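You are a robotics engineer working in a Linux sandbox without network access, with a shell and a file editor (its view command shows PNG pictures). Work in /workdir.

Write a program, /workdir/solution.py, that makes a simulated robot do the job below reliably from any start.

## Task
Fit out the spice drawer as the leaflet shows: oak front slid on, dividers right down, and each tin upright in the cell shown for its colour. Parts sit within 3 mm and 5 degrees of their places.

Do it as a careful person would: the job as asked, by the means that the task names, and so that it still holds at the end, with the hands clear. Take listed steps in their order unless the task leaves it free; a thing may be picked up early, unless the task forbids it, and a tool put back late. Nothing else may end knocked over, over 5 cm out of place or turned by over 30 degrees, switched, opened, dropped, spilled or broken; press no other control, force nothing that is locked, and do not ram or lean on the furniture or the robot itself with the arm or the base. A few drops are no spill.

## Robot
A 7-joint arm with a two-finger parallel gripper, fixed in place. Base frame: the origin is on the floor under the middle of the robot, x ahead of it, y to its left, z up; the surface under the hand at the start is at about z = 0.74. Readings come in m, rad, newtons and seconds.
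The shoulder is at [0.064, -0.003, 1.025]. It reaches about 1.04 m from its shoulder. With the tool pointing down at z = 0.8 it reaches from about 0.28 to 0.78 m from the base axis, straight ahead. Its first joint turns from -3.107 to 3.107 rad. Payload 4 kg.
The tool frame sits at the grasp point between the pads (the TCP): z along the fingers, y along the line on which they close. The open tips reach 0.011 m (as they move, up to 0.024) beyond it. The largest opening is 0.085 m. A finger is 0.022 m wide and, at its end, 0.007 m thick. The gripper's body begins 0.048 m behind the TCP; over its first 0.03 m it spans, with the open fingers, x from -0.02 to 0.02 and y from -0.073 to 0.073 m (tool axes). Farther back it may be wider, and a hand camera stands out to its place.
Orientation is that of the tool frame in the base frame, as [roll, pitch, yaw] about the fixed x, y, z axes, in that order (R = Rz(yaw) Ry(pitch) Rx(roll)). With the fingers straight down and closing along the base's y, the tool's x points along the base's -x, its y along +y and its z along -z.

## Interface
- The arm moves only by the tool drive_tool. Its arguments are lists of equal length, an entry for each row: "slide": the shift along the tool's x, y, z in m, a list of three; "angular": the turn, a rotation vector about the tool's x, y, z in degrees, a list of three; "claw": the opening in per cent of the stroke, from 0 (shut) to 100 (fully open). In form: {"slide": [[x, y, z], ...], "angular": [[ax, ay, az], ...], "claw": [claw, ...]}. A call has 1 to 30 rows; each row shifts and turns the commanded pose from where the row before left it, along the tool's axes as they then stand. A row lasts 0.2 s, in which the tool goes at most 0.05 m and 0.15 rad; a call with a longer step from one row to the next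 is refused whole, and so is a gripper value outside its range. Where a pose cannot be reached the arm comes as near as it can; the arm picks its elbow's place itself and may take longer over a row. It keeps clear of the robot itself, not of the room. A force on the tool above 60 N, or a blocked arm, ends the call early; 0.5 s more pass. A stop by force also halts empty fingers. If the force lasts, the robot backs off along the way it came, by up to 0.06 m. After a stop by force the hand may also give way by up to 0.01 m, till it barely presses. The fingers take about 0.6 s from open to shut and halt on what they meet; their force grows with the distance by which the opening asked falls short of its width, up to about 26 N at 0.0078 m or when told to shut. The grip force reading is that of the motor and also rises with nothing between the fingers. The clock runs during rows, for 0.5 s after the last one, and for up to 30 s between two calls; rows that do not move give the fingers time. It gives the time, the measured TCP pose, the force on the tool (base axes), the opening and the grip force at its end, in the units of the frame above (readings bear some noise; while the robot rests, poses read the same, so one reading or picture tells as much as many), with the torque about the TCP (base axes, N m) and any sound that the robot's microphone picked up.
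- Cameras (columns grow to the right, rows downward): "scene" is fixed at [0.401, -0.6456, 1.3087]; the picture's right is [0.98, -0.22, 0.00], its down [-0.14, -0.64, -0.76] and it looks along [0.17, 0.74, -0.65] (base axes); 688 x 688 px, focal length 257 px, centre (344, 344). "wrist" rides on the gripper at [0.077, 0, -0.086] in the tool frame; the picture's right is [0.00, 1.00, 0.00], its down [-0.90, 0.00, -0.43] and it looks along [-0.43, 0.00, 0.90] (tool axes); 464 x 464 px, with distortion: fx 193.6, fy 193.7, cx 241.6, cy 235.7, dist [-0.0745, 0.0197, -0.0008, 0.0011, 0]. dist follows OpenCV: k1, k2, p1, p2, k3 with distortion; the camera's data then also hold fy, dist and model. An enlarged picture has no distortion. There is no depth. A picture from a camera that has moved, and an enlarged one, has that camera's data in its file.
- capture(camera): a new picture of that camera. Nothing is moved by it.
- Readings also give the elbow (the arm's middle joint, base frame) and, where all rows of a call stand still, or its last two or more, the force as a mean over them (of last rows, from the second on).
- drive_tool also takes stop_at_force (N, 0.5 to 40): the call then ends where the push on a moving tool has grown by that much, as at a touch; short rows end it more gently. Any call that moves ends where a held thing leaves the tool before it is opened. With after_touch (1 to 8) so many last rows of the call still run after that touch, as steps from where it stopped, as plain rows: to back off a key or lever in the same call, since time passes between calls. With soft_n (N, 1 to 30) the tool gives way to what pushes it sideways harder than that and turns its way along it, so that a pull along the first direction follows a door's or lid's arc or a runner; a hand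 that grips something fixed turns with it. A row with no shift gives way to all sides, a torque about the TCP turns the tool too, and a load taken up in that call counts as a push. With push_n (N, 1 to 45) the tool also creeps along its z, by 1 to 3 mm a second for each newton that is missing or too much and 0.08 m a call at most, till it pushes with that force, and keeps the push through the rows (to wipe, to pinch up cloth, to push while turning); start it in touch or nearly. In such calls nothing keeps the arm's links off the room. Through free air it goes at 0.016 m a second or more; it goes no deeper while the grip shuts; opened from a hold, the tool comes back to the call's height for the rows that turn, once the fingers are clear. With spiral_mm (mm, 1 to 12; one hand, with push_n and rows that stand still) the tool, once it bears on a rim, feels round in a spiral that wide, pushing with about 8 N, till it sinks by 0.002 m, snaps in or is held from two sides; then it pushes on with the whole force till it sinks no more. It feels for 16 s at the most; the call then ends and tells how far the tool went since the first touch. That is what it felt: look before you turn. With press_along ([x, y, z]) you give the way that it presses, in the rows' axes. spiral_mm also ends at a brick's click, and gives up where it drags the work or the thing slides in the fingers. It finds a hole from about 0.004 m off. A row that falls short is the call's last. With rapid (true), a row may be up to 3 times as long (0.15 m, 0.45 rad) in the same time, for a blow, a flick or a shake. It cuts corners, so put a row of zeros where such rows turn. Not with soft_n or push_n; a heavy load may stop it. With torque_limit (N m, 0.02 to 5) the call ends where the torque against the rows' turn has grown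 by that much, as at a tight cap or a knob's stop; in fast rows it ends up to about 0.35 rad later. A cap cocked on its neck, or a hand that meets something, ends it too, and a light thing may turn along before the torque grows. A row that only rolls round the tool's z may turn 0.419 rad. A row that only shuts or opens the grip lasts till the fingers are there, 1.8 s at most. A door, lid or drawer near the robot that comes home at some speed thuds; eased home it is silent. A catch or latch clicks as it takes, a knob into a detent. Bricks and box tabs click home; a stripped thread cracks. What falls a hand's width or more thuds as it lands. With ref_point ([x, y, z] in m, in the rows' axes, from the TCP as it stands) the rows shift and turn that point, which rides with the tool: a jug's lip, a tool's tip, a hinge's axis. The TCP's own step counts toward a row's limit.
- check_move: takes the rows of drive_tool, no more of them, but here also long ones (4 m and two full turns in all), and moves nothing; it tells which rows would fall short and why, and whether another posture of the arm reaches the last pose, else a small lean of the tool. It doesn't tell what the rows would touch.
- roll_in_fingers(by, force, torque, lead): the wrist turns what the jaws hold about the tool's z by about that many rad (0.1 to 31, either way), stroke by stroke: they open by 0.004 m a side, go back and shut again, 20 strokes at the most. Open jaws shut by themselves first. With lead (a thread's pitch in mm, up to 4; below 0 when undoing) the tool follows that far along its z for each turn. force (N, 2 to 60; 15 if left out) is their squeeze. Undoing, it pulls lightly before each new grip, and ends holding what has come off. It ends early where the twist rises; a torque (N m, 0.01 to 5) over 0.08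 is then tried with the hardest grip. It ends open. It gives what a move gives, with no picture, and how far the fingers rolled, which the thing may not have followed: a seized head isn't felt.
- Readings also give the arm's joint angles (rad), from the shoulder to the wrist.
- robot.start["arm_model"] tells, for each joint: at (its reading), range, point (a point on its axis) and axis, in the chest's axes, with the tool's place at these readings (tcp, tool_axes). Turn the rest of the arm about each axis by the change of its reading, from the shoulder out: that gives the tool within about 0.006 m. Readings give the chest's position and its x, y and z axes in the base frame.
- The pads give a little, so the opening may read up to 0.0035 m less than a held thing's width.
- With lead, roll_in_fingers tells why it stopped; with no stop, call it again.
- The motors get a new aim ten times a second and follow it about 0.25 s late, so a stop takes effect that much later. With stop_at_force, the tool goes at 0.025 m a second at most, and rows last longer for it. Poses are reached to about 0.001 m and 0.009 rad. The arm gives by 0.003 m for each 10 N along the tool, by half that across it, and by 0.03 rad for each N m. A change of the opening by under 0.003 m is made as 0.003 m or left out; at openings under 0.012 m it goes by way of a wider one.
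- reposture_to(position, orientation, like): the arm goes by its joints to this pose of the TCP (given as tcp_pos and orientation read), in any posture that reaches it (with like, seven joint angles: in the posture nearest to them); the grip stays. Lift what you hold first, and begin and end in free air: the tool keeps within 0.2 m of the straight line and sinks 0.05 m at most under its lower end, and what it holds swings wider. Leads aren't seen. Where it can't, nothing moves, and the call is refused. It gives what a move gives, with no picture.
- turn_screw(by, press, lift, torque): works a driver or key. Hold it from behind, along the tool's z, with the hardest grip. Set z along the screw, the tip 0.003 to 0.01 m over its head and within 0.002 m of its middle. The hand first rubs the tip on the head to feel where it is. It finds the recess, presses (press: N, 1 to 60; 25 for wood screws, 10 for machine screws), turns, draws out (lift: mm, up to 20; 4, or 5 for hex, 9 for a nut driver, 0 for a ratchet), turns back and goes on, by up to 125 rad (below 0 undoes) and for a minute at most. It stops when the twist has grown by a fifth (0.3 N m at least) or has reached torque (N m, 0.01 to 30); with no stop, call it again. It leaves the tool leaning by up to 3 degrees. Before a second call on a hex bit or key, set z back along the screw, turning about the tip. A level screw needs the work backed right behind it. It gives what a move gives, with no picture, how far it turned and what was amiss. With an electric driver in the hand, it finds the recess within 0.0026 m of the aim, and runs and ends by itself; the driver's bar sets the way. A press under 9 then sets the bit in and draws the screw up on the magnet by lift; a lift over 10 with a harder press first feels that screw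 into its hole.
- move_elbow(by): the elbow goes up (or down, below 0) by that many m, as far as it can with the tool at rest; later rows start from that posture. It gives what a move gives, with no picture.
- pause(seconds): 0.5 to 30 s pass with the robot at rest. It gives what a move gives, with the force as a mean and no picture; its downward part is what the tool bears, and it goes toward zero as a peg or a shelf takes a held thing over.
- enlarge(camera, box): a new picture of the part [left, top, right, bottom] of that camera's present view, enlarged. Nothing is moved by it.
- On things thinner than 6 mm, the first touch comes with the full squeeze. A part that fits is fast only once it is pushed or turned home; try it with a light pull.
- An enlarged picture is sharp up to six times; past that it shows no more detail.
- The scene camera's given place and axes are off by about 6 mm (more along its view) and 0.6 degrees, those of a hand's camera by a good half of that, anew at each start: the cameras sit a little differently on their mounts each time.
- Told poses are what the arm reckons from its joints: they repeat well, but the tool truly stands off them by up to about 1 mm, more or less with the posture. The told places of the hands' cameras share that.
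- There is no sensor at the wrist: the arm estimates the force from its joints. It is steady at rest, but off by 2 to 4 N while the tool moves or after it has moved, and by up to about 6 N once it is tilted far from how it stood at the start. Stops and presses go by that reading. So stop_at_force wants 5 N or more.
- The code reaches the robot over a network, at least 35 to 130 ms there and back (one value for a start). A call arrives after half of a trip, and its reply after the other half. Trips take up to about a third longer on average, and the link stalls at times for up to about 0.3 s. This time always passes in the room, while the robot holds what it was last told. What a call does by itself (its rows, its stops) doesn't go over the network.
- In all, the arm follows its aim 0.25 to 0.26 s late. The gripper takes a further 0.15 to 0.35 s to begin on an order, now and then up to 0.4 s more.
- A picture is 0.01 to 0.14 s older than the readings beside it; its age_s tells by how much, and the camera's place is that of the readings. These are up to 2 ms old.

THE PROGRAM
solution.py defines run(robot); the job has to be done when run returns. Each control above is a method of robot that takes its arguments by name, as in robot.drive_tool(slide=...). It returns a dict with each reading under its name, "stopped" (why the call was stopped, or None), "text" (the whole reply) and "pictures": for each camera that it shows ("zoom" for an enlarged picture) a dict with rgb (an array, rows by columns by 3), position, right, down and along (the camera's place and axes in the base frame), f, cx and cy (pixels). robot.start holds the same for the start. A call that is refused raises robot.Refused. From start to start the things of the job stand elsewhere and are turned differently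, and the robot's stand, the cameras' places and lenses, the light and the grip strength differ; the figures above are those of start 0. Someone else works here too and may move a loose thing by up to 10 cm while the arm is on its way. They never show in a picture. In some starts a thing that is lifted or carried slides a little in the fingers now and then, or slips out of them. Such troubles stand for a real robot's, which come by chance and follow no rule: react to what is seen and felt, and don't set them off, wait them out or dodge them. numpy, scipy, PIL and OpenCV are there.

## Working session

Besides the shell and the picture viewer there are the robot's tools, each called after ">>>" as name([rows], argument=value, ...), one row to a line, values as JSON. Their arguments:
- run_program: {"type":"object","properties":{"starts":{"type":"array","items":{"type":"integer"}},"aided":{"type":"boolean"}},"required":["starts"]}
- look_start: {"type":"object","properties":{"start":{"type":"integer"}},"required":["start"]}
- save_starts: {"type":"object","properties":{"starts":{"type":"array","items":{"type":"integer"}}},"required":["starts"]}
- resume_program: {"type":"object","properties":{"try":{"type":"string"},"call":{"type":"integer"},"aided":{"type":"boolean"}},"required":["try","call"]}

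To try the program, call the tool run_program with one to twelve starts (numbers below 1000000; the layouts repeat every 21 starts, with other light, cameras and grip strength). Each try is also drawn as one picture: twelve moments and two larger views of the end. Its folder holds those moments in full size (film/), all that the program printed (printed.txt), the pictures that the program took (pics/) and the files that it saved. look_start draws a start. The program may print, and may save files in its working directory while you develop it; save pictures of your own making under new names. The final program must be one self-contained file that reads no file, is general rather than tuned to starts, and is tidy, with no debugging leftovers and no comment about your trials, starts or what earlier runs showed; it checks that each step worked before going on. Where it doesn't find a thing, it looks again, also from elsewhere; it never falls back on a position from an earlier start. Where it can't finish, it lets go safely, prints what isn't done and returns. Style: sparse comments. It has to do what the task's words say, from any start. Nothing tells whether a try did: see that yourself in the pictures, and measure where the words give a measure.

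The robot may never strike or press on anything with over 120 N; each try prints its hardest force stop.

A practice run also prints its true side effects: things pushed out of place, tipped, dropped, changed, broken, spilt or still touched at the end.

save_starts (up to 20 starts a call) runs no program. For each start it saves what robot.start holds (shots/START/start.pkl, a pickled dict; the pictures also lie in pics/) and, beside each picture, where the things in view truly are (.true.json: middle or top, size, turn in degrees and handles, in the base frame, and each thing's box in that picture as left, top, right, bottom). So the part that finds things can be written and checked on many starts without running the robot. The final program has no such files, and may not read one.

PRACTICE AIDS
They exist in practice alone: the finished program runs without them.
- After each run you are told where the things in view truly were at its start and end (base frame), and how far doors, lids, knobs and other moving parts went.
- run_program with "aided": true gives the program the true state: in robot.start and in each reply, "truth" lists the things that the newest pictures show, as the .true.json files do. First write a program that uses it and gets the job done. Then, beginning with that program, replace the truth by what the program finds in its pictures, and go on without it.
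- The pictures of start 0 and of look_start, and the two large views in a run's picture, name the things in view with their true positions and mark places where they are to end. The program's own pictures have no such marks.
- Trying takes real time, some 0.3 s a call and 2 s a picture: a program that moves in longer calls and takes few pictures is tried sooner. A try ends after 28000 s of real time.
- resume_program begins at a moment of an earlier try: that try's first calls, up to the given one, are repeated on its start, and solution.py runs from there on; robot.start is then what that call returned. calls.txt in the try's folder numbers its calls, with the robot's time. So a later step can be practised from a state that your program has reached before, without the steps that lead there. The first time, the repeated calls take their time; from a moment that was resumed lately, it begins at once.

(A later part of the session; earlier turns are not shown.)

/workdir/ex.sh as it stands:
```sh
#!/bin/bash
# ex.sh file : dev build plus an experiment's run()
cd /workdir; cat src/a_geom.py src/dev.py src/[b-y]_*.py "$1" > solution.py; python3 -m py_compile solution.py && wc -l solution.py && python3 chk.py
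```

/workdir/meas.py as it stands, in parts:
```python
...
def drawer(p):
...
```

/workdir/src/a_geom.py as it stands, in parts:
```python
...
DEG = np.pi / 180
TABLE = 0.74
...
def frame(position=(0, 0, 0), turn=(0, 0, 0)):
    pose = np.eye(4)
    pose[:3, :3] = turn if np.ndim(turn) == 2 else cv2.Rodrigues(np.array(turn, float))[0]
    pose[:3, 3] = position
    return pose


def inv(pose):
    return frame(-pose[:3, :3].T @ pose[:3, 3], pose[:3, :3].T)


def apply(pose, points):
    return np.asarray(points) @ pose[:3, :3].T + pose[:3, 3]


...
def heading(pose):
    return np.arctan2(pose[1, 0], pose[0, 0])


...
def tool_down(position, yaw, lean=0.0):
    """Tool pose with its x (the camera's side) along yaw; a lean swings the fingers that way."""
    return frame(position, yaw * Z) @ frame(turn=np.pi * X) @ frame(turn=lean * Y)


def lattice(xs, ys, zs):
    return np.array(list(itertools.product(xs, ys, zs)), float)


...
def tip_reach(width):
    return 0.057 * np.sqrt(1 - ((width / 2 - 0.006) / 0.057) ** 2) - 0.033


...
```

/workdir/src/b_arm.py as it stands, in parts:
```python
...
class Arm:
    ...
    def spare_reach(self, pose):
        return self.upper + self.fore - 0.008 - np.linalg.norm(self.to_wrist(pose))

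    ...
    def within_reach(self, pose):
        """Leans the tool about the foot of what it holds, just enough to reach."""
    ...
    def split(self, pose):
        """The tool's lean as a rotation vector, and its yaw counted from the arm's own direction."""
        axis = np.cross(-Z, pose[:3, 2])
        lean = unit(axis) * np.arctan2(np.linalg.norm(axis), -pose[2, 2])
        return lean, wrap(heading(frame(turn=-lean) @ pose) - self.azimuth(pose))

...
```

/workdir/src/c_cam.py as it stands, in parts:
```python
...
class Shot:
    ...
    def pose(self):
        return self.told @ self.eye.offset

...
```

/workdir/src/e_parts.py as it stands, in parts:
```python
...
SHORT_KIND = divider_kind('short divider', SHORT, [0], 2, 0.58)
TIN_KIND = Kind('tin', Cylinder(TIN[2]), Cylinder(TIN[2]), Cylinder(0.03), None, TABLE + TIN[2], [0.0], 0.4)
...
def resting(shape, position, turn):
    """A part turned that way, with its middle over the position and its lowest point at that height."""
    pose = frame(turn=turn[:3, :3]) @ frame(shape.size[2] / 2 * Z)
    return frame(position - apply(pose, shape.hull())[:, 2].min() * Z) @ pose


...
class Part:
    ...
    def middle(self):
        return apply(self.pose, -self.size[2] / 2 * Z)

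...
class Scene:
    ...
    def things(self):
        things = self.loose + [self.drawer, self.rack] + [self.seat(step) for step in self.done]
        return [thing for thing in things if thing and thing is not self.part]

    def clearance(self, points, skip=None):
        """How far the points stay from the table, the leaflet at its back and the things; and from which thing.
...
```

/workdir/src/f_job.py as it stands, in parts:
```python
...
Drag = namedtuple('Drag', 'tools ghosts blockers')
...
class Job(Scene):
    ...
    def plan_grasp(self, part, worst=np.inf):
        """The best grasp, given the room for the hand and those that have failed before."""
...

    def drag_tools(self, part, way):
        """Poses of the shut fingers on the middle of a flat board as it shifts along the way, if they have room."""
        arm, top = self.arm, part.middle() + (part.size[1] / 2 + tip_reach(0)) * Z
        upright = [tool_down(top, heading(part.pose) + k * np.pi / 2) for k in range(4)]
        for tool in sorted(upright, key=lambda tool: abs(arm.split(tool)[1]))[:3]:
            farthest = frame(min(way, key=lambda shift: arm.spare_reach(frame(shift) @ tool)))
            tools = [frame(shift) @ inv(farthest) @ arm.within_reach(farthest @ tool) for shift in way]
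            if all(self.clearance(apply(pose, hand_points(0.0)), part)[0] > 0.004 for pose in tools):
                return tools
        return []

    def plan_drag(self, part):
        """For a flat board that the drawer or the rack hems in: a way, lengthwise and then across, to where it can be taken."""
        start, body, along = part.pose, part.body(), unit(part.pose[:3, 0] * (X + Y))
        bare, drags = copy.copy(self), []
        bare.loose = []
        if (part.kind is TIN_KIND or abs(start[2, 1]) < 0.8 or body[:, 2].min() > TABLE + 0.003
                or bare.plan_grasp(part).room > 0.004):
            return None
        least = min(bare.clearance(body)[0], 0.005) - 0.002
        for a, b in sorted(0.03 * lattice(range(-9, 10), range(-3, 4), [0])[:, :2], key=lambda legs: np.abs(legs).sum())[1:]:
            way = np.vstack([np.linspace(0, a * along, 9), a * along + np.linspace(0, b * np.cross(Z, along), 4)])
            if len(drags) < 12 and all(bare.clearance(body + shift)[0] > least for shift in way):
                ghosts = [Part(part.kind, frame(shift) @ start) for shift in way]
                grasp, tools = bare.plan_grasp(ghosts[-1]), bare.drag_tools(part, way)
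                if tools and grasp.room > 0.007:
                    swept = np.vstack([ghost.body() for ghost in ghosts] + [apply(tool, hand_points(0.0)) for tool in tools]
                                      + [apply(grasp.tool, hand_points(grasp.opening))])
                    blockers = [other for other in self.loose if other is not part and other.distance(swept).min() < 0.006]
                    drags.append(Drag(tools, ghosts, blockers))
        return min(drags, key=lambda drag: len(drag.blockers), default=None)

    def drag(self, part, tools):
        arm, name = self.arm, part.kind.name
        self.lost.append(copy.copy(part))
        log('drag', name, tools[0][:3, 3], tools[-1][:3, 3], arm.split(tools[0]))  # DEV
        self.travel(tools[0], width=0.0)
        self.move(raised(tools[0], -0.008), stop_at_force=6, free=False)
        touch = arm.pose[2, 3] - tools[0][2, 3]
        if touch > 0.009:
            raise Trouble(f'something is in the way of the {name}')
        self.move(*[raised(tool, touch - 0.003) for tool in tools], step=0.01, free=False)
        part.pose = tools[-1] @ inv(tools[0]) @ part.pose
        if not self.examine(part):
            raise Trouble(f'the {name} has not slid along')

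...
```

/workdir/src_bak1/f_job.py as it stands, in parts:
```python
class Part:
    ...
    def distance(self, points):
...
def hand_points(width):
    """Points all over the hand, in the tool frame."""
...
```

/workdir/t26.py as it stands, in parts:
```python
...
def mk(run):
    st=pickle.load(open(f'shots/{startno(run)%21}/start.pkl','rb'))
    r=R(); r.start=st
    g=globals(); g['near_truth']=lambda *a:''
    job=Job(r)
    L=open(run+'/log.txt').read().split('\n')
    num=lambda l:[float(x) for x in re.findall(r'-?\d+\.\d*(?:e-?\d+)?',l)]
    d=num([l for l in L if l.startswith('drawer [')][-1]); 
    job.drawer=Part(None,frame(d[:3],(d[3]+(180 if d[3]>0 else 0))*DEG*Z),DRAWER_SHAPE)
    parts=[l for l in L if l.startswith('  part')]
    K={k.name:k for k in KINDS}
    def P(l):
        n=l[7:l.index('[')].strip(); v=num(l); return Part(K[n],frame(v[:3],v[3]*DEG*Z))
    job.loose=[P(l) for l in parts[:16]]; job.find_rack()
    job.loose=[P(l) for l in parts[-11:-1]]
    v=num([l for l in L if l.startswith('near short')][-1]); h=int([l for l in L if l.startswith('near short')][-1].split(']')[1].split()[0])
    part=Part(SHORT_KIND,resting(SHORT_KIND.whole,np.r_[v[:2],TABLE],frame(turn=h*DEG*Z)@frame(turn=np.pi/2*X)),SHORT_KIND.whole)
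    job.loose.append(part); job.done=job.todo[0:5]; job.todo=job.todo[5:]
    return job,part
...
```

```bash
cd /workdir && cat > t27.py <<'E'
from t26 import *
job,part=mk('runs/042_start64')
bare=copy.copy(job); bare.loose=[]
print(job.rack.pose[:3,3],heading(job.rack.pose)/DEG,job.drawer.pose[:3,3],heading(job.drawer.pose)/DEG)
for h in (90,90.6,91.4):
  for x in (0.662,0.6626):
    part.pose=resting(SHORT_KIND.whole,np.r_[x,-0.0255,TABLE],frame(turn=h*DEG*Z)@frame(turn=np.pi/2*X))
    body=part.body(); along=part.pose[:3,0]
    print(h,x,[round(bare.clearance(body+a*along)[0]*1e3,1) for a in np.arange(-0.24,0.28,0.04)], len(bare.drag_tools(part,np.linspace(0,0.24*along,9))))
E
python3 t27.py
```

```text
[0.7482 0.0257 0.758 ] 84.5 [ 0.5681 -0.0099  0.798 ] -89.99675350071045
90 0.662 [np.float64(8.0), np.float64(-5.0), np.float64(-5.0), np.float64(-5.0), np.float64(-1.4), np.float64(-1.1), np.float64(-0.8), np.float64(3.0), np.float64(4.9), np.float64(4.9), np.float64(4.9), np.float64(4.9), np.float64(8.0)] 9
90 0.6626 [np.float64(8.0), np.float64(-5.0), np.float64(-5.0), np.float64(-5.0), np.float64(-2.0), np.float64(-1.7), np.float64(-1.4), np.float64(2.4), np.float64(5.5), np.float64(5.5), np.float64(5.5), np.float64(5.5), np.float64(8.0)] 9
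90.6 0.662 [np.float64(8.0), np.float64(-4.5), np.float64(-4.5), np.float64(-4.5), np.float64(-2.0), np.float64(-1.7), np.float64(-1.4), np.float64(2.8), np.float64(3.4), np.float64(3.1), np.float64(3.2), np.float64(3.2), np.float64(7.3)] 9
90.6 0.6626 [np.float64(8.0), np.float64(-3.9), np.float64(-3.9), np.float64(-3.9), np.float64(-2.6), np.float64(-2.3), np.float64(-2.0), np.float64(2.2), np.float64(4.0), np.float64(3.7), np.float64(3.8), np.float64(3.8), np.float64(7.6)] 9
91.4 0.662 [np.float64(8.0), np.float64(-2.5), np.float64(-2.5), np.float64(-3.2), np.float64(-2.9), np.float64(-2.6), np.float64(-2.2), np.float64(2.5), np.float64(1.5), np.float64(0.7), np.float64(0.9), np.float64(0.8), np.float64(6.3)] 0
91.4 0.6626 [np.float64(8.0), np.float64(-1.9), np.float64(-1.9), np.float64(-3.6), np.float64(-3.5), np.float64(-3.2), np.float64(-2.8), np.float64(2.0), np.float64(2.1), np.float64(1.3), np.float64(1.5), np.float64(1.4), np.float64(6.4)] 0
```

```bash
cd /workdir && python3 - <<'E'
p='src/f_job.py'; s=open(p).read()
old=s[s.index("    def drag_tools(self, part, way):"):s.index("    def plan_drag(self, part):")]
new='''    def drag_tools(self, part, way):
        """Poses of the shut fingers on a flat board as it shifts along the way, if they have room."""
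        arm, top = self.arm, part.middle() + (part.size[1] / 2 + tip_reach(0)) * Z
        upright = [tool_down(top, heading(part.pose) + k * np.pi / 2) for k in range(4)]
        for off, tool in itertools.product((0, 0.01, -0.01), sorted(upright, key=lambda tool: abs(arm.split(tool)[1]))[:3]):
            tool = frame(off * part.pose[:3, 2]) @ tool
            farthest = frame(min(way, key=lambda shift: arm.spare_reach(frame(shift) @ tool)))
            tools = [frame(shift) @ inv(farthest) @ arm.within_reach(farthest @ tool) for shift in way]
            if all(self.clearance(apply(pose, hand_points(0.0)), part)[0] > 0.004 for pose in tools):
                return tools
        return []

'''
s=s.replace(old,new)
s=s.replace("least = min(bare.clearance(body)[0], 0.005) - 0.002","least = min(bare.clearance(body)[0], 0.003) - 0.004")
s=s.replace('''            if len(drags) < 20 and all''','''            if len(drags) < 12 and all''')
s=s.replace('''            if len(drags) < 12 and all(bare.clearance(body + shift)[0] > least for shift in way):
''','''            if (len(drags) < 12 and all(thing.distance(body + way[-1]).min() > 0.012 for thing in bare.things())
                    and all(bare.clearance(body + shift)[0] > least for shift in way)):
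''')
open(p,'w').write(s)
E
sed -i 's/job.loose.append(part); job.done/job.drawer.pose[0,3]+=0.004*("64" in run); job.loose.append(part); job.done/' t26.py; python3 t26.py runs/042_start64; ./ex.sh dev/e15.py
```

```text
runs/042_start64 [ 0.6624 -0.0255  0.743 ] 20.0 None
1725 solution.py
unused: []
```

>>> run_program(starts=[64,65,66,67])

```text
start 64: the program ran to its end; ended at 765 s after 301 calls; force stops 0; side effects: none; picture: runs/043_start64/film.png
truly, at the start (base frame, m): oak drawer front middle [0.721, -0.293, 0.786], turned -35.0 degrees; long divider middle [0.786, 0.022, 0.767], turned -95.0 degrees; short divider middle [0.703, -0.046, 0.767], turned -95.0 degrees; short divider middle [0.718, 0.105, 0.767], turned -95.0 degrees; short divider middle [0.741, -0.05, 0.767], turned -95.0 degrees; short divider middle [0.755, 0.102, 0.767], turned -95.0 degrees; cinnamon tin middle [0.639, 0.317, 0.782], turned -157.0 degrees; paprika tin middle [0.412, 0.111, 0.782], turned 94.0 degrees; turmeric tin middle [0.403, -0.364, 0.782], turned -152.0 degrees; thyme tin middle [0.698, 0.233, 0.782], turned -60.0 degrees; cloves tin middle [0.517, 0.221, 0.782], turned -60.0 degrees; ginger tin middle [0.703, -0.161, 0.782], turned -151.0 degrees; poppy seeds tin middle [0.768, 0.318, 0.782], turned -139.0 degrees; mace tin middle [0.613, 0.213, 0.782], turned -81.0 degrees; nutmeg tin middle [0.551, -0.28, 0.782], turned -40.0 degrees; juniper tin middle [0.44, -0.218, 0.782], turned -62.0 degrees
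truly, at the end (base frame, m): oak drawer front middle [0.57, -0.175, 0.787], turned -90.0 degrees; long divider middle [0.571, -0.008, 0.769], turned 90.0 degrees; short divider middle [0.572, 0.082, 0.769], turned 180.0 degrees; short divider middle [0.572, 0.022, 0.769], turned 180.0 degrees; short divider middle [0.571, -0.038, 0.769], turned 180.0 degrees; short divider middle [0.571, -0.098, 0.769], turned 0.0 degrees; cinnamon tin middle [0.639, 0.317, 0.782], turned -157.0 degrees; paprika tin middle [0.412, 0.111, 0.782], turned 94.0 degrees; turmeric tin middle [0.403, -0.364, 0.782], turned -152.0 degrees; thyme tin middle [0.574, -0.389, 0.782], turned -126.0 degrees; ginger tin middle [0.703, -0.161, 0.782], turned -151.0 degrees; poppy seeds tin middle [0.768, 0.318, 0.782], turned -139.0 degrees; mace tin middle [0.645, -0.32, 0.782], turned -132.0 degrees; nutmeg tin middle [0.551, -0.28, 0.782], turned -40.0 degrees; juniper tin middle [0.44, -0.218, 0.782], turned -62.0 degrees; spice drawer box middle [0.572, -0.011, 0.769], turned -90.0 degrees
short divider 1: dropped on purpose

start 65: the program ran to its end; ended at 791 s after 316 calls; force stops 0; side effects: none; picture: runs/043_start65/film.png
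truly, at the start (base frame, m): oak drawer front middle [0.775, -0.306, 0.786], turned 9.0 degrees; long divider middle [0.788, -0.021, 0.767], turned -90.0 degrees; short divider middle [0.712, -0.097, 0.767], turned -90.0 degrees; short divider middle [0.712, 0.055, 0.767], turned -90.0 degrees; short divider middle [0.75, -0.097, 0.767], turned -90.0 degrees; short divider middle [0.75, 0.055, 0.767], turned -90.0 degrees; cinnamon tin middle [0.649, 0.264, 0.782], turned 63.0 degrees; paprika tin middle [0.508, 0.16, 0.782], turned -129.0 degrees; turmeric tin middle [0.479, -0.436, 0.782], turned -60.0 degrees; thyme tin middle [0.728, 0.168, 0.782], turned -81.0 degrees; cloves tin middle [0.419, 0.277, 0.782], turned -52.0 degrees; ginger tin middle [0.664, -0.307, 0.782], turned -153.0 degrees; poppy seeds tin middle [0.745, 0.242, 0.782], turned -81.0 degrees; mace tin middle [0.609, 0.178, 0.782], turned -102.0 degrees; nutmeg tin middle [0.539, -0.304, 0.782], turned -74.0 degrees; juniper tin middle [0.45, -0.283, 0.782], turned -80.0 degrees
truly, at the end (base frame, m): oak drawer front middle [0.573, -0.229, 0.787], turned -90.0 degrees; long divider middle [0.572, -0.061, 0.769], turned 90.0 degrees; short divider middle [0.572, 0.029, 0.769], turned -180.0 degrees; short divider middle [0.572, -0.151, 0.769], turned 180.0 degrees; short divider middle [0.572, -0.032, 0.769], turned -180.0 degrees; short divider middle [0.572, -0.092, 0.769], turned -180.0 degrees; cinnamon tin middle [0.575, -0.495, 0.782], turned -6.0 degrees; paprika tin middle [0.508, 0.16, 0.782], turned -129.0 degrees; turmeric tin middle [0.479, -0.436, 0.782], turned -60.0 degrees; thyme tin middle [0.728, 0.168, 0.782], turned -81.0 degrees; cloves tin middle [0.419, 0.277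, 0.782], turned -52.0 degrees; ginger tin middle [0.664, -0.307, 0.782], turned -153.0 degrees; poppy seeds tin middle [0.745, 0.242, 0.782], turned -81.0 degrees; mace tin middle [0.611, -0.39, 0.782], turned -149.0 degrees; nutmeg tin middle [0.539, -0.304, 0.782], turned -74.0 degrees; juniper tin middle [0.45, -0.283, 0.782], turned -80.0 degrees
short divider 1: dropped on purpose

start 66: the program ran to its end; ended at 1147 s after 389 calls; force stops 0; side effects: none; picture: runs/043_start66/film.png
truly, at the start (base frame, m): oak drawer front middle [0.753, -0.295, 0.786], turned 37.0 degrees; long divider middle [0.766, 0.046, 0.767], turned -94.0 degrees; short divider middle [0.685, -0.024, 0.767], turned -94.0 degrees; short divider middle [0.695, 0.127, 0.767], turned -94.0 degrees; short divider middle [0.723, -0.027, 0.767], turned -94.0 degrees; short divider middle [0.733, 0.125, 0.767], turned -94.0 degrees; cinnamon tin middle [0.608, 0.315, 0.782], turned -124.0 degrees; paprika tin middle [0.538, 0.208, 0.782], turned -90.0 degrees; turmeric tin middle [0.429, -0.255, 0.782], turned -84.0 degrees; thyme tin middle [0.702, 0.233, 0.782], turned -74.0 degrees; cloves tin middle [0.464, 0.339, 0.782], turned -37.0 degrees; ginger tin middle [0.615, -0.238, 0.782], turned -102.0 degrees; poppy seeds tin middle [0.683, 0.316, 0.782], turned -94.0 degrees; mace tin middle [0.624, 0.22, 0.782], turned -92.0 degrees; nutmeg tin middle [0.603, -0.365, 0.782], turned -94.0 degrees; juniper tin middle [0.509, -0.292, 0.782], turned -33.0 degrees
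truly, at the end (base frame, m): oak drawer front middle [0.563, -0.179, 0.787], turned -88.0 degrees; long divider middle [0.556, -0.012, 0.769], turned 92.0 degrees; short divider middle [0.646, -0.003, 0.743], turned -88.0 degrees; short divider middle [0.552, 0.078, 0.769], turned -177.0 degrees; short divider middle [0.555, 0.017, 0.769], turned -177.0 degrees; short divider middle [0.558, -0.043, 0.769], turned -178.0 degrees; cinnamon tin middle [0.608, 0.315, 0.782], turned -124.0 degrees; paprika tin middle [0.538, 0.208, 0.782], turned -90.0 degrees; turmeric tin middle [0.429, -0.255, 0.782], turned -84.0 degrees; thyme tin middle [0.702, 0.233, 0.782], turned -74.0 degrees; cloves tin middle [0.464, 0.339, 0.782], turned -37.0 degrees; ginger tin middle [0.615, -0.238, 0.782], turned -102.0 degrees; poppy seeds tin middle [0.683, 0.316, 0.782], turned -94.0 degrees; mace tin middle [0.624, 0.22, 0.782], turned -92.0 degrees; nutmeg tin middle [0.603, -0.365, 0.782], turned -94.0 degrees; juniper tin middle [0.509, -0.292, 0.782], turned -33.0 degrees
short divider 1: dropped on purpose
short divider 4: something is in the way of the short divider
short divider 4: something is in the way of the short divider
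short divider 4: something is in the way of the short divider
short divider 4: something is in the way of the short divider
short divider 4: something is in the way of the short divider
short divider 4: something is in the way of the short divider
Not done: short divider 4, cinnamon tin, paprika tin, turmeric tin, thyme tin, cloves tin, ginger tin, poppy seed tin, mace tin, nutmeg tin, juniper tin

start 67: the program ran to its end; ended at 832 s after 317 calls; force stops 0; side effects: none; picture: runs/043_start67/film.png
truly, at the start (base frame, m): oak drawer front middle [0.739, -0.37, 0.786], turned -16.0 degrees; long divider middle [0.768, -0.081, 0.767], turned -91.0 degrees; short divider middle [0.691, -0.156, 0.767], turned -91.0 degrees; short divider middle [0.693, -0.004, 0.767], turned -91.0 degrees; short divider middle [0.729, -0.157, 0.767], turned -91.0 degrees; short divider middle [0.731, -0.005, 0.767], turned -91.0 degrees; cinnamon tin middle [0.687, 0.218, 0.782], turned -113.0 degrees; paprika tin middle [0.571, 0.102, 0.782], turned -134.0 degrees; turmeric tin middle [0.494, -0.435, 0.782], turned 55.0 degrees; thyme tin middle [0.753, 0.119, 0.782], turned -48.0 degrees; cloves tin middle [0.601, 0.215, 0.782], turned -58.0 degrees; ginger tin middle [0.631, -0.339, 0.782], turned -132.0 degrees; poppy seeds tin middle [0.767, 0.205, 0.782], turned -15.0 degrees; mace tin middle [0.667, 0.129, 0.782], turned -70.0 degrees; nutmeg tin middle [0.595, -0.436, 0.782], turned -50.0 degrees; juniper tin middle [0.504, -0.352, 0.782], turned -145.0 degrees
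truly, at the end (base frame, m): oak drawer front middle [0.563, -0.276, 0.787], turned -90.0 degrees; long divider middle [0.562, -0.109, 0.769], turned 90.0 degrees; short divider middle [0.562, -0.079, 0.769], turned -180.0 degrees; short divider middle [0.562, -0.019, 0.769], turned -179.0 degrees; short divider middle [0.562, -0.199, 0.769], turned -180.0 degrees; short divider middle [0.563, -0.139, 0.769], turned -180.0 degrees; cinnamon tin middle [0.436, -0.529, 0.782], turned 168.0 degrees; turmeric tin middle [0.494, -0.435, 0.782], turned 55.0 degrees; thyme tin middle [0.753, 0.119, 0.782], turned -48.0 degrees; cloves tin middle [0.714, -0.284, 0.782], turned -95.0 degrees; ginger tin middle [0.631, -0.339, 0.782], turned -132.0 degrees; poppy seeds tin middle [0.767, 0.205, 0.782], turned -15.0 degrees; mace tin middle [0.539, -0.529, 0.782], turned -127.0 degrees; nutmeg tin middle [0.595, -0.436, 0.782], turned -50.0 degrees; juniper tin middle [0.504, -0.352, 0.782], turned -145.0 degrees; spice drawer box middle [0.562, -0.113, 0.769], turned -90.0 degrees
short divider 1: dropped on purpose
```

```bash
cd /workdir && grep -n -E "^(near|drawer \[|drawer far)" runs/043_start66/log.txt | tail -8; cat > t27.py <<'E'
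from t26 import *
for run in ('runs/042_start64','runs/043_start66'):
    job,part=mk(run)
    bare=copy.copy(job); bare.loose=[]
    print(job.rack.pose[:3,3],heading(job.rack.pose)/DEG,job.drawer.pose[:3,3],heading(job.drawer.pose)/DEG,part.middle(),heading(part.pose)/DEG)
    body=part.body()
    for along in (part.pose[:3,0],-job.drawer.pose[:3,0]):
        print([float(round(bare.clearance(body+a*along)[0]*1e3,1)) for a in np.arange(-0.24,0.32,0.04)], len(bare.drag_tools(part,np.linspace(0,0.24*along,9))))
        print([float(round(bare.plan_grasp(Part(part.kind,frame(a*along+b*np.cross(Z,along))@part.pose)).room*1e3,1)) for a in (0.21,0.24,0.27,0.3) for b in (0,-0.03)])
E
python3 t27.py
```

```text
563:near short divider [ 0.6455 -0.0027  0.7436] -88 88 support 0.48 square 0.50 0.83
574:near short divider [ 0.6457 -0.0033  0.7429] -88 89 support 0.39 square 0.39 0.85
617:drawer far [ 0.5563 -0.0125  0.798 ] 0.68
630:near short divider [ 0.6453 -0.0029  0.7436] -88 89 support 0.51 square 0.50 0.84
642:near short divider [ 0.6456 -0.0029  0.7433] 92 89 support 0.39 square 0.38 0.82
685:drawer far [ 0.5563 -0.0125  0.7976] 0.67
698:near short divider [ 0.6455 -0.0027  0.7429] -88 88 support 0.52 square 0.51 0.8
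710:near short divider [ 0.646  -0.0032  0.7428] -88 90 support 0.43 square 0.42 0.83
[0.7482 0.0257 0.758 ] 84.5 [ 0.5721 -0.0099  0.798 ] -89.99675350071045 [ 0.6624 -0.0255  0.743 ] 91.0
[8.0, -5.0, -4.8, -5.0, -2.9, -2.6, -2.2, -0.4, -1.1, -1.7, -1.6, -1.6, 6.5, 8.0, 8.0] 0
[9.2, 9.2, 9.2, 9.2, 9.2, 9.2, 9.2, 9.2]
[8.0, -5.0, -4.8, -5.0, -1.5, -1.9, -2.2, 0.3, 0.3, 0.4, 1.2, 1.9, 6.9, 8.0, 8.0] 0
[9.2, 9.2, 9.2, 9.2, 9.2, 9.2, 9.2, 9.2]
[0.7281 0.0498 0.758 ] 86.2 [ 0.5532 -0.0127  0.798 ] -86.67324280240422 [ 0.646  -0.0032  0.743 ] -88.0
[8.0, 7.4, 6.5, 5.6, 4.5, 0.4, -3.6, -3.9, -4.2, -5.0, -5.0, -4.7, -1.3, 8.0, 8.0] 0
[8.4, 9.2, 8.4, 9.2, 8.4, 9.2, 1.3, 8.4]
[-1.2, -4.7, -5.0, -6.3, -6.0, -4.8, -3.6, 1.4, 2.8, 2.8, 2.8, 2.8, 8.0, 8.0, 8.0] 9
[9.2, 9.2, 9.2, 9.2, 9.2, 9.2, 9.2, 9.2]
```

```bash
cd /workdir && python3 - <<'E'
p='src/f_job.py'; s=open(p).read()
old=s[s.index("    def drag_tools(self, part, way):"):s.index("    def drag(self, part, tools):")]
new='''    def drag_tools(self, part, way):
        """The roomiest poses for the shut fingers on a flat board as it shifts along the way, and their room."""
        arm, top, choices = self.arm, part.middle() + (part.size[1] / 2 + tip_reach(0)) * Z, []
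        for off, k in itertools.product((0, 0.005, -0.005, 0.01, -0.01), range(4)):
            tool = tool_down(top + off * part.pose[:3, 2], heading(part.pose) + k * np.pi / 2)
            if abs(arm.split(tool)[1]) < 140 * DEG:
                farthest = frame(min(way, key=lambda shift: arm.spare_reach(frame(shift) @ tool)))
                tools = [frame(shift) @ inv(farthest) @ arm.within_reach(farthest @ tool) for shift in way]
                choices.append((tools, min(0.008, *[self.clearance(apply(pose, hand_points(0.0)))[0] for pose in tools])))
        return max(choices, key=lambda choice: choice[1])

    def plan_drag(self, part):
        """For a flat board that the drawer or the rack hems in: a way, along the drawer and then across, to more room."""
        body, bare, drags = part.body(), copy.copy(self), []
        bare.loose = []
        if (part.kind is TIN_KIND or abs(part.pose[2, 1]) < 0.8 or body[:, 2].min() > TABLE + 0.003
                or bare.plan_grasp(part).room > 0.004):
            return None
        least = min(bare.clearance(body)[0], 0.003) - 0.004
        for end in sorted(0.03 * lattice(range(-9, 10), range(-3, 4), [0]), key=lambda end: np.abs(end).sum()):
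            way = np.vstack([np.linspace(0, end * X, 9), np.linspace(end * X, end, 4)]) @ self.drawer.pose[:3, :3].T
            if (len(drags) < 12 and all(thing.distance(body + way[-1]).min() > 0.012 for thing in bare.things())
                    and all(bare.clearance(body + shift)[0] > least for shift in way)):
                ghosts = [Part(part.kind, frame(shift) @ part.pose) for shift in way]
                grasp, (tools, room) = bare.plan_grasp(ghosts[-1]), bare.drag_tools(part, way)
                if room > 0.002 and grasp.room > 0.007:
                    swept = np.vstack([ghost.body() for ghost in ghosts] + [apply(tool, hand_points(0.0)) for tool in tools]
                                      + [apply(grasp.tool, hand_points(grasp.opening))])
                    blockers = [other for other in self.loose if other is not part and other.distance(swept).min() < 0.006]
                    drags.append(Drag(tools, ghosts, blockers))
        return min(drags, key=lambda drag: len(drag.blockers), default=None)

'''
s=s.replace(old,new)
open(p,'w').write(s)
E
python3 t26.py runs/042_start64 runs/043_start66; ./ex.sh dev/e15.py
```

```text
runs/042_start64 [ 0.6624 -0.0255  0.743 ] 21.9 (array([0.6624, 0.2445, 0.743 ]), [('tin', array([0.6126, 0.2122])), ('tin', array([0.639 , 0.3161])), ('tin', array([0.6985, 0.232 ]))])
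runs/043_start66 [ 0.646  -0.0032  0.743 ] 22.7 (array([0.6321, 0.2364, 0.743 ]), [('tin', array([0.6236, 0.2202])), ('tin', array([0.6835, 0.3159])), ('tin', array([0.608 , 0.3146]))])
1723 solution.py
unused: []
```

>>> run_program(starts=[66,64,69,71,72])

```text
start 66: the program ran to its end; ended at 852 s after 343 calls; force stops 0; side effects: none; picture: runs/044_start66/film.png
truly, at the start (base frame, m): oak drawer front middle [0.753, -0.295, 0.786], turned 37.0 degrees; long divider middle [0.766, 0.046, 0.767], turned -94.0 degrees; short divider middle [0.685, -0.024, 0.767], turned -94.0 degrees; short divider middle [0.695, 0.127, 0.767], turned -94.0 degrees; short divider middle [0.723, -0.027, 0.767], turned -94.0 degrees; short divider middle [0.733, 0.125, 0.767], turned -94.0 degrees; cinnamon tin middle [0.608, 0.315, 0.782], turned -124.0 degrees; paprika tin middle [0.538, 0.208, 0.782], turned -90.0 degrees; turmeric tin middle [0.429, -0.255, 0.782], turned -84.0 degrees; thyme tin middle [0.702, 0.233, 0.782], turned -74.0 degrees; cloves tin middle [0.464, 0.339, 0.782], turned -37.0 degrees; ginger tin middle [0.615, -0.238, 0.782], turned -102.0 degrees; poppy seeds tin middle [0.683, 0.316, 0.782], turned -94.0 degrees; mace tin middle [0.624, 0.22, 0.782], turned -92.0 degrees; nutmeg tin middle [0.603, -0.365, 0.782], turned -94.0 degrees; juniper tin middle [0.509, -0.292, 0.782], turned -33.0 degrees
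truly, at the end (base frame, m): oak drawer front middle [0.574, -0.178, 0.787], turned -88.0 degrees; long divider middle [0.569, -0.012, 0.769], turned 92.0 degrees; short divider middle [0.567, 0.078, 0.769], turned -178.0 degrees; short divider middle [0.572, -0.102, 0.769], turned -178.0 degrees; short divider middle [0.568, 0.019, 0.769], turned -178.0 degrees; short divider middle [0.57, -0.042, 0.769], turned -178.0 degrees; paprika tin middle [0.538, 0.208, 0.782], turned -90.0 degrees; turmeric tin middle [0.43, -0.255, 0.782], turned -84.0 degrees; thyme tin middle [0.715, -0.18, 0.782], turned -94.0 degrees; cloves tin middle [0.464, 0.339, 0.782], turned -37.0 degrees; ginger tin middle [0.615, -0.238, 0.782], turned -102.0 degrees; poppy seeds tin middle [0.715, -0.284, 0.782], turned -151.0 degrees; mace tin middle [0.469, -0.39, 0.782], turned -159.0 degrees; nutmeg tin middle [0.603, -0.365, 0.782], turned -94.0 degrees; juniper tin middle [0.509, -0.292, 0.782], turned -33.0 degrees; spice drawer box middle [0.569, -0.015, 0.769], turned -88.0 degrees
short divider 1: dropped on purpose

start 64: the program ran to its end; ended at 814 s after 333 calls; force stops 0; side effects: none; picture: runs/044_start64/film.png
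truly, at the start (base frame, m): oak drawer front middle [0.721, -0.293, 0.786], turned -35.0 degrees; long divider middle [0.786, 0.022, 0.767], turned -95.0 degrees; short divider middle [0.703, -0.046, 0.767], turned -95.0 degrees; short divider middle [0.718, 0.105, 0.767], turned -95.0 degrees; short divider middle [0.741, -0.05, 0.767], turned -95.0 degrees; short divider middle [0.755, 0.102, 0.767], turned -95.0 degrees; cinnamon tin middle [0.639, 0.317, 0.782], turned -157.0 degrees; paprika tin middle [0.412, 0.111, 0.782], turned 94.0 degrees; turmeric tin middle [0.403, -0.364, 0.782], turned -152.0 degrees; thyme tin middle [0.698, 0.233, 0.782], turned -60.0 degrees; cloves tin middle [0.517, 0.221, 0.782], turned -60.0 degrees; ginger tin middle [0.703, -0.161, 0.782], turned -151.0 degrees; poppy seeds tin middle [0.768, 0.318, 0.782], turned -139.0 degrees; mace tin middle [0.613, 0.213, 0.782], turned -81.0 degrees; nutmeg tin middle [0.551, -0.28, 0.782], turned -40.0 degrees; juniper tin middle [0.44, -0.218, 0.782], turned -62.0 degrees
truly, at the end (base frame, m): oak drawer front middle [0.571, -0.175, 0.787], turned -90.0 degrees; long divider middle [0.572, -0.008, 0.769], turned 90.0 degrees; short divider middle [0.571, -0.099, 0.769], turned 0.0 degrees; short divider middle [0.572, 0.081, 0.769], turned 180.0 degrees; short divider middle [0.571, -0.039, 0.769], turned 180.0 degrees; short divider middle [0.572, 0.022, 0.769], turned 180.0 degrees; cinnamon tin middle [0.574, -0.39, 0.782], turned 129.0 degrees; paprika tin middle [0.412, 0.111, 0.782], turned 94.0 degrees; turmeric tin middle [0.403, -0.364, 0.782], turned -152.0 degrees; thyme tin middle [0.506, -0.461, 0.782], turned -125.0 degrees; ginger tin middle [0.703, -0.161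, 0.782], turned -151.0 degrees; poppy seeds tin middle [0.768, 0.318, 0.782], turned -139.0 degrees; mace tin middle [0.644, -0.32, 0.782], turned -132.0 degrees; nutmeg tin middle [0.551, -0.28, 0.782], turned -40.0 degrees; juniper tin middle [0.44, -0.218, 0.782], turned -62.0 degrees; spice drawer box middle [0.572, -0.012, 0.769], turned -90.0 degrees
short divider 1: dropped on purpose
short divider 4: the short divider does not stand yet

start 69: the program ran to its end; ended at 712 s after 346 calls; force stops 0; side effects: none; picture: runs/044_start69/film.png
truly, at the start (base frame, m): oak drawer front middle [0.795, -0.246, 0.786], turned -3.0 degrees; long divider middle [0.764, 0.026, 0.767], turned -79.0 degrees; short divider middle [0.704, -0.063, 0.767], turned -79.0 degrees; short divider middle [0.675, 0.086, 0.767], turned -79.0 degrees; short divider middle [0.742, -0.055, 0.767], turned -79.0 degrees; short divider middle [0.712, 0.094, 0.767], turned -79.0 degrees; cinnamon tin middle [0.614, 0.319, 0.782], turned -120.0 degrees; paprika tin middle [0.561, 0.218, 0.782], turned -96.0 degrees; turmeric tin middle [0.421, -0.277, 0.782], turned -130.0 degrees; thyme tin middle [0.722, 0.225, 0.782], turned -70.0 degrees; cloves tin middle [0.422, 0.247, 0.782], turned -65.0 degrees; ginger tin middle [0.615, -0.23, 0.782], turned -133.0 degrees; poppy seeds tin middle [0.713, 0.325, 0.782], turned -132.0 degrees; mace tin middle [0.637, 0.222, 0.782], turned -105.0 degrees; nutmeg tin middle [0.556, -0.365, 0.782], turned -49.0 degrees; juniper tin middle [0.397, -0.164, 0.782], turned 106.0 degrees
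truly, at the end (base frame, m): oak drawer front middle [0.573, -0.175, 0.787], turned -88.0 degrees; long divider middle [0.568, -0.008, 0.769], turned 92.0 degrees; short divider middle [0.568, 0.021, 0.769], turned -178.0 degrees; short divider middle [0.569, -0.038, 0.769], turned -179.0 degrees; short divider middle [0.566, 0.081, 0.769], turned -178.0 degrees; short divider middle [0.649, 0.066, 0.76], turned -87.0 degrees; cinnamon tin middle [0.614, 0.319, 0.782], turned -120.0 degrees; paprika tin middle [0.561, 0.218, 0.782], turned -96.0 degrees; turmeric tin middle [0.421, -0.277, 0.782], turned -130.0 degrees; thyme tin middle [0.722, 0.225, 0.782], turned -70.0 degrees; cloves tin middle [0.422, 0.247, 0.782], turned -65.0 degrees; ginger tin middle [0.615, -0.23, 0.782], turned -133.0 degrees; poppy seeds tin middle [0.713, 0.325, 0.782], turned -132.0 degrees; mace tin middle [0.637, 0.222, 0.782], turned -105.0 degrees; nutmeg tin middle [0.556, -0.365, 0.782], turned -49.0 degrees; juniper tin middle [0.397, -0.164, 0.782], turned 106.0 degrees
short divider 1: the short divider slipped out of the fingers
short divider 1: dropped on purpose
short divider 4: something is in the way of the short divider
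short divider 4: the short divider 4 is not to be found
short divider 4: the short divider 4 is not to be found
Not done: short divider 4, cinnamon tin, paprika tin, turmeric tin, thyme tin, cloves tin, ginger tin, poppy seed tin, mace tin, nutmeg tin, juniper tin

start 71: the program ran to its end; ended at 1268 s after 493 calls; force stops 0; side effects: none; picture: runs/044_start71/film.png
truly, at the start (base frame, m): oak drawer front middle [0.705, -0.363, 0.786], turned -11.0 degrees; long divider middle [0.751, -0.07, 0.767], turned -91.0 degrees; short divider middle [0.674, -0.145, 0.767], turned -91.0 degrees; short divider middle [0.676, 0.007, 0.767], turned -91.0 degrees; short divider middle [0.712, -0.145, 0.767], turned -91.0 degrees; short divider middle [0.714, 0.007, 0.767], turned -91.0 degrees; cinnamon tin middle [0.507, 0.109, 0.782], turned -135.0 degrees; paprika tin middle [0.442, 0.016, 0.782], turned -68.0 degrees; turmeric tin middle [0.433, -0.444, 0.782], turned -73.0 degrees; thyme tin middle [0.743, 0.126, 0.782], turned -99.0 degrees; cloves tin middle [0.486, 0.195, 0.782], turned -24.0 degrees; ginger tin middle [0.615, -0.37, 0.782], turned -104.0 degrees; poppy seeds tin middle [0.706, 0.223, 0.782], turned -118.0 degrees; mace tin middle [0.624, 0.106, 0.782], turned -77.0 degrees; nutmeg tin middle [0.537, -0.418, 0.782], turned -70.0 degrees; juniper tin middle [0.461, -0.316, 0.782], turned -88.0 degrees
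truly, at the end (base frame, m): oak drawer front middle [0.563, -0.305, 0.787], turned -90.0 degrees; long divider middle [0.561, -0.139, 0.769], turned 90.0 degrees; short divider middle [0.561, -0.168, 0.769], turned -180.0 degrees; short divider middle [0.561, -0.108, 0.769], turned -180.0 degrees; short divider middle [0.56, -0.049, 0.769], turned -180.0 degrees; short divider middle [0.561, -0.229, 0.769], turned -180.0 degrees; cinnamon tin middle [0.54, -0.53, 0.782], turned 165.0 degrees; paprika tin middle [0.437, 0.085, 0.782], turned -74.0 degrees; turmeric tin middle [0.433, -0.444, 0.782], turned -73.0 degrees; thyme tin middle [0.743, 0.126, 0.782], turned -99.0 degrees; cloves tin middle [0.486, 0.195, 0.782], turned -24.0 degrees; ginger tin middle [0.615, -0.37, 0.782], turned -104.0 degrees; poppy seeds tin middle [0.706, 0.223, 0.782], turned -118.0 degrees; mace tin middle [0.632, 0.11, 0.782], turned -70.0 degrees; nutmeg tin middle [0.537, -0.418, 0.782], turned -70.0 degrees; juniper tin middle [0.461, -0.316, 0.782], turned -88.0 degrees
short divider 1: dropped on purpose
short divider 4: something is in the way of the short divider
short divider 4: something is in the way of the short divider
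short divider 4: something is in the way of the short divider
short divider 4: something is in the way of the short divider
short divider 4: the drawer is no longer where it was

start 72: the program ran to its end; ended at 1480 s after 604 calls; force stops 0; side effects: none; picture: runs/044_start72/film.png
truly, at the start (base frame, m): oak drawer front middle [0.729, -0.351, 0.786], turned -20.0 degrees; long divider middle [0.75, -0.035, 0.767], turned -91.0 degrees; short divider middle [0.673, -0.109, 0.767], turned -91.0 degrees; short divider middle [0.676, 0.043, 0.767], turned -91.0 degrees; short divider middle [0.711, -0.11, 0.767], turned -91.0 degrees; short divider middle [0.714, 0.042, 0.767], turned -91.0 degrees; cinnamon tin middle [0.622, 0.288, 0.782], turned -140.0 degrees; paprika tin middle [0.52, 0.169, 0.782], turned -78.0 degrees; turmeric tin middle [0.42, -0.336, 0.782], turned -106.0 degrees; thyme tin middle [0.714, 0.177, 0.782], turned -92.0 degrees; cloves tin middle [0.461, 0.287, 0.782], turned -58.0 degrees; ginger tin middle [0.635, -0.313, 0.782], turned -176.0 degrees; poppy seeds tin middle [0.723, 0.288, 0.782], turned -113.0 degrees; mace tin middle [0.62, 0.18, 0.782], turned -116.0 degrees; nutmeg tin middle [0.604, -0.428, 0.782], turned 25.0 degrees; juniper tin middle [0.547, -0.33, 0.782], turned -53.0 degrees
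truly, at the end (base frame, m): oak drawer front middle [0.567, -0.237, 0.787], turned -92.0 degrees; long divider middle [0.573, -0.07, 0.769], turned 88.0 degrees; short divider middle [0.573, -0.04, 0.769], turned 178.0 degrees; short divider middle [0.653, 0.03, 0.761], turned -91.0 degrees; short divider middle [0.571, -0.1, 0.769], turned 178.0 degrees; short divider middle [0.575, 0.02, 0.769], turned 178.0 degrees; cinnamon tin middle [0.622, 0.29, 0.782], turned -141.0 degrees; paprika tin middle [0.471, -0.425, 0.782], turned -144.0 degrees; turmeric tin middle [0.42, -0.336, 0.782], turned -106.0 degrees; thyme tin middle [0.714, 0.177, 0.782], turned -92.0 degrees; cloves tin middle [0.461, 0.287, 0.782], turned -58.0 degrees; ginger tin middle [0.635, -0.313, 0.782], turned -176.0 degrees; poppy seeds tin middle [0.723, 0.288, 0.782], turned -113.0 degrees; mace tin middle [0.716, -0.391, 0.782], turned -46.0 degrees; nutmeg tin middle [0.604, -0.428, 0.782], turned 25.0 degrees; juniper tin middle [0.547, -0.33, 0.782], turned -53.0 degrees
short divider 1: dropped on purpose
short divider 4: something is in the way of the short divider
short divider 4: something is in the way of the short divider
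short divider 4: the short divider is out of reach
short divider 4: the tin slipped out of the fingers
short divider 4: something is in the way of the short divider
short divider 4: the short divider 4 is not to be found
Not done: short divider 4, cinnamon tin, paprika tin, turmeric tin, thyme tin, cloves tin, ginger tin, poppy seed tin, mace tin, nutmeg tin, juniper tin
```

```bash
cd /workdir && for s in 69 71 72; do echo "#### $s"; grep -n -E "^(drag|grasp short|TROUBLE|near short|aside|closer|  final)|   go.*(push|force|touch)" runs/044_start$s/log.txt | cut -c1-150 | awk '/TROUBLE.*purpose/{f=1} f' | grep -v "grasp short divider 0.0" | grep -v "   go"| head -48; done
```

```text
#### 69
216:TROUBLE 224.6 dropped on purpose
268:closer short divider [0.6297 0.0839 0.789 ] 0.0 0.22
278:closer short divider [0.6355 0.0702 0.7889] 0.0 0.24
279:near short divider [0.7323 0.0976 0.7544] 101 86 support 0.34 square 0.24 0.03
280:  final 0.06
290:near short divider [0.6451 0.0661 0.7586] 96 36 support 0.51 square 0.00 0.32
291:  final 0.50
301:near short divider [0.6454 0.0663 0.7586] 96 36 support 0.52 square 0.00 0.5
302:  final 0.54
393:grasp short divider 0.17 [0.676  0.0848 0.7942] yaw 101 lean [ 7.851  1.539 -0.   ] 0.006 0.022 pad [-1.937  0.     5.219]
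431:grasp short divider 26.9 [0.6286 0.0441 0.7894] yaw -71 lean [ 26.958 -28.269   0.   ] 0.006 0.018000000000000002 pad [-20.327  -0.     13.31 ]
434:TROUBLE 526.6 something is in the way of the short divider
486:closer short divider [0.6422 0.0697 0.7886] 0.0 0.32
523:closer short divider [0.6424 0.0679 0.7886] 0.0 0.26
534:TROUBLE 620.7 the short divider 4 is not to be found
573:closer short divider [0.6424 0.0668 0.7887] 0.0 0.24
610:closer short divider [0.642  0.0679 0.7885] 0.0 0.26
621:TROUBLE 707.5 the short divider 4 is not to be found
#### 71
157:TROUBLE 186.5 dropped on purpose
209:closer short divider [ 0.6295 -0.0142  0.7888] 0.0 0.29
219:closer short divider [0.5581 0.0354 0.7886] 0.0 0.3
220:near short divider [ 0.7345 -0.0009  0.7549] 89 86 support 0.30 square 0.30 0.03
221:  final 0.06
232:near short divider [ 0.6415 -0.01    0.7575] 92 51 support 0.40 square 0.00 0.32
233:  final 0.40
243:near short divider [ 0.6427 -0.0101  0.7559] 92 47 support 0.43 square 0.00 0.57
244:  final 0.45
373:grasp short divider 38.3 [ 0.6254 -0.0642  0.7732] yaw -59 lean [ 42.803 -38.601   0.   ] 0.006 0.026000000000000002 pad [-53.475  -0.      3.674]
376:TROUBLE 484.6 something is in the way of the short divider
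415:closer short divider [0.5696 0.035  0.7888] 0.0 0.31
426:closer short divider [ 0.6327 -0.0131  0.7889] 0.0 0.25
427:near short divider [ 0.6397 -0.0095  0.7684] 91 27 support 0.35 square 0.00 0.24
428:  final 0.36
438:near short divider [ 0.6415 -0.0096  0.7594] 91 35 support 0.38 square 0.00 0.24
439:  final 0.39
451:grasp short divider 20.04 [0.6255 0.0433 0.7807] yaw 68 lean [-38.577 -30.29    0.   ] 0.006 0.018000000000000002 pad [53.475  0.     3.674]
454:TROUBLE 599.8 something is in the way of the short divider
493:closer short divider [0.5599 0.0343 0.7887] 0.0 0.26
494:near short divider [ 0.6401 -0.0098  0.7678] 92 27 support 0.35 square 0.00 0.27
495:  final 0.36
506:near short divider [ 0.6415 -0.0099  0.7596] 92 35 support 0.34 square 0.00 0.26
507:  final 0.36
519:grasp short divider 20.82 [0.6267 0.0432 0.7826] yaw -110 lean [-38.381 -27.785   0.   ] 0.006 0.018000000000000002 pad [53.475 -0.     3.674]
523:TROUBLE 709.7 something is in the way of the short divider
562:closer short divider [0.5625 0.0343 0.7888] 0.0 0.31
573:closer short divider [ 0.6353 -0.0132  0.789 ] 0.0 0.19
574:near short divider [0.6963 0.0011 0.7554] 89 86 support 0.35 square 0.29 0.03
575:  final 0.06
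585:near short divider [ 0.6413 -0.0106  0.756 ] 90 34 support 0.40 square 0.00 0.21
586:  final 0.43
596:near short divider [ 0.6415 -0.0097  0.7594] 92 35 support 0.38 square 0.00 0.25
597:  final 0.41
609:grasp short divider 21.11 [0.6254 0.0433 0.7806] yaw 68 lean [-38.613 -30.57    0.   ] 0.006 0.018000000000000002 pad [53.475  0.     3.674]
612:TROUBLE 861.6 something is in the way of the short divider
651:closer short divider [0.5601 0.0344 0.7892] 0.0 0.25
662:closer short divider [ 0.6354 -0.0126  0.7889] 0.0 0.2
663:near short divider [0.6961 0.0012 0.7587] 89 86 support 0.33 square 0.28 0.03
664:  final 0.06
674:near short divider [ 0.6433 -0.01    0.7586] 91 42 support 0.37 square 0.00 0.5
675:  final 0.38
685:near short divider [ 0.6437 -0.0099  0.7592] 91 41 support 0.42 square 0.00 0.66
686:  final 0.48
712:aside [ 0.54  -0.53   0.825] 0.0 lean (array([-0.,  0.,  0.]), np.float64(0.049568730698242636))
729:  final 0.73
739:near short divider [ 0.6443 -0.0097  0.7572] -88 42 support 0.52 square 0.00 0.73
740:  final 0.55
#### 72
221:TROUBLE 274.1 dropped on purpose
273:closer tin [0.52   0.1689 0.8252] 0.0 0.53
284:closer tin [0.7134 0.1778 0.8252] 0.0 0.46
294:closer tin [0.4611 0.2874 0.825 ] 0.0 0.46
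305:closer short divider [ 0.6726 -0.1082  0.7895] 0.0 0.63
315:closer short divider [ 0.7106 -0.1088  0.7895] 0.0 0.62
316:near short divider [0.637  0.0304 0.764 ] 92 32 support 0.29 square 0.00 0.21
317:  final 0.31
327:near short divider [0.6413 0.0303 0.757 ] 92 47 support 0.34 square 0.00 0.57
328:  final 0.35
458:grasp short divider 29.47 [0.6154 0.083  0.7828] yaw 64 lean [-39.802 -38.45    0.   ] 0.006 0.018000000000000002 pad [53.475  0.    12.674]
461:TROUBLE 589.6 something is in the way of the short divider
500:closer tin [0.4607 0.2879 0.8252] 0.0 0.44
511:closer tin [0.7131 0.1778 0.8252] 0.0 0.46
512:near short divider [0.6398 0.0291 0.7552] 92 48 support 0.33 square 0.00 0.28
513:  final 0.34
524:near short divider [0.6405 0.0301 0.7559] 92 49 support 0.38 square 0.00 0.47
525:  final 0.38
551:aside [ 0.47  -0.425  0.825] 0.0 lean (array([-0.,  0.,  0.]), np.float64(0.01796793828722887))
568:  final 0.56
578:near short divider [0.6403 0.0304 0.7559] 92 50 support 0.35 square 0.00 0.5
579:  final 0.41
580:grasp short divider 31.15 [0.613  0.083  0.7804] yaw -118 lean [-40.154 -41.218   0.   ] 0.006 0.018000000000000002 pad [53.475 -0.    12.674]
584:TROUBLE 770.1 something is in the way of the short divider
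623:closer tin [0.7223 0.2889 0.8251] 0.0 0.55
633:closer tin [0.4605 0.2877 0.8252] 0.0 0.43
644:closer tin [0.7133 0.1778 0.8252] 0.0 0.46
655:closer short divider [0.6242 0.0407 0.802 ] 0.0 0.17
656:near short divider [0.5589 0.0615 0.7782] 1 98 support 0.32 square 0.00 0.18
657:  final 0.32
667:near short divider [0.5589 0.0673 0.7723] 5 80 support 0.17 square 0.00 0.31
668:  final 0.19
696:near short divider [0.5599 0.0606 0.7724] 2 78 support 0.26 square 0.00 0.16
697:  final 0.28
707:near short divider [0.641  0.0303 0.7548] 92 52 support 0.35 square 0.00 0.26
708:  final 0.37
718:near short divider [0.6421 0.0306 0.7559] 92 53 support 0.31 square 0.00 0.48
719:  final 0.38
731:TROUBLE 1004.8 the short divider is out of reach
770:closer tin [0.7132 0.1778 0.8252] 0.0 0.47
771:near short divider [0.6411 0.03   0.7562] 92 45 support 0.31 square 0.30 0.22
772:  final 0.32
783:near short divider [0.6414 0.0302 0.7572] -88 45 support 0.32 square 0.33 0.39
784:  final 0.34
810:TROUBLE 1116.5 the tin slipped out of the fingers
850:closer tin [0.7132 0.1777 0.8252] 0.0 0.44
860:closer tin [0.4605 0.2881 0.8252] 0.0 0.44
871:closer tin [ 0.625  -0.6419  0.825 ] 0.0 0.1
```

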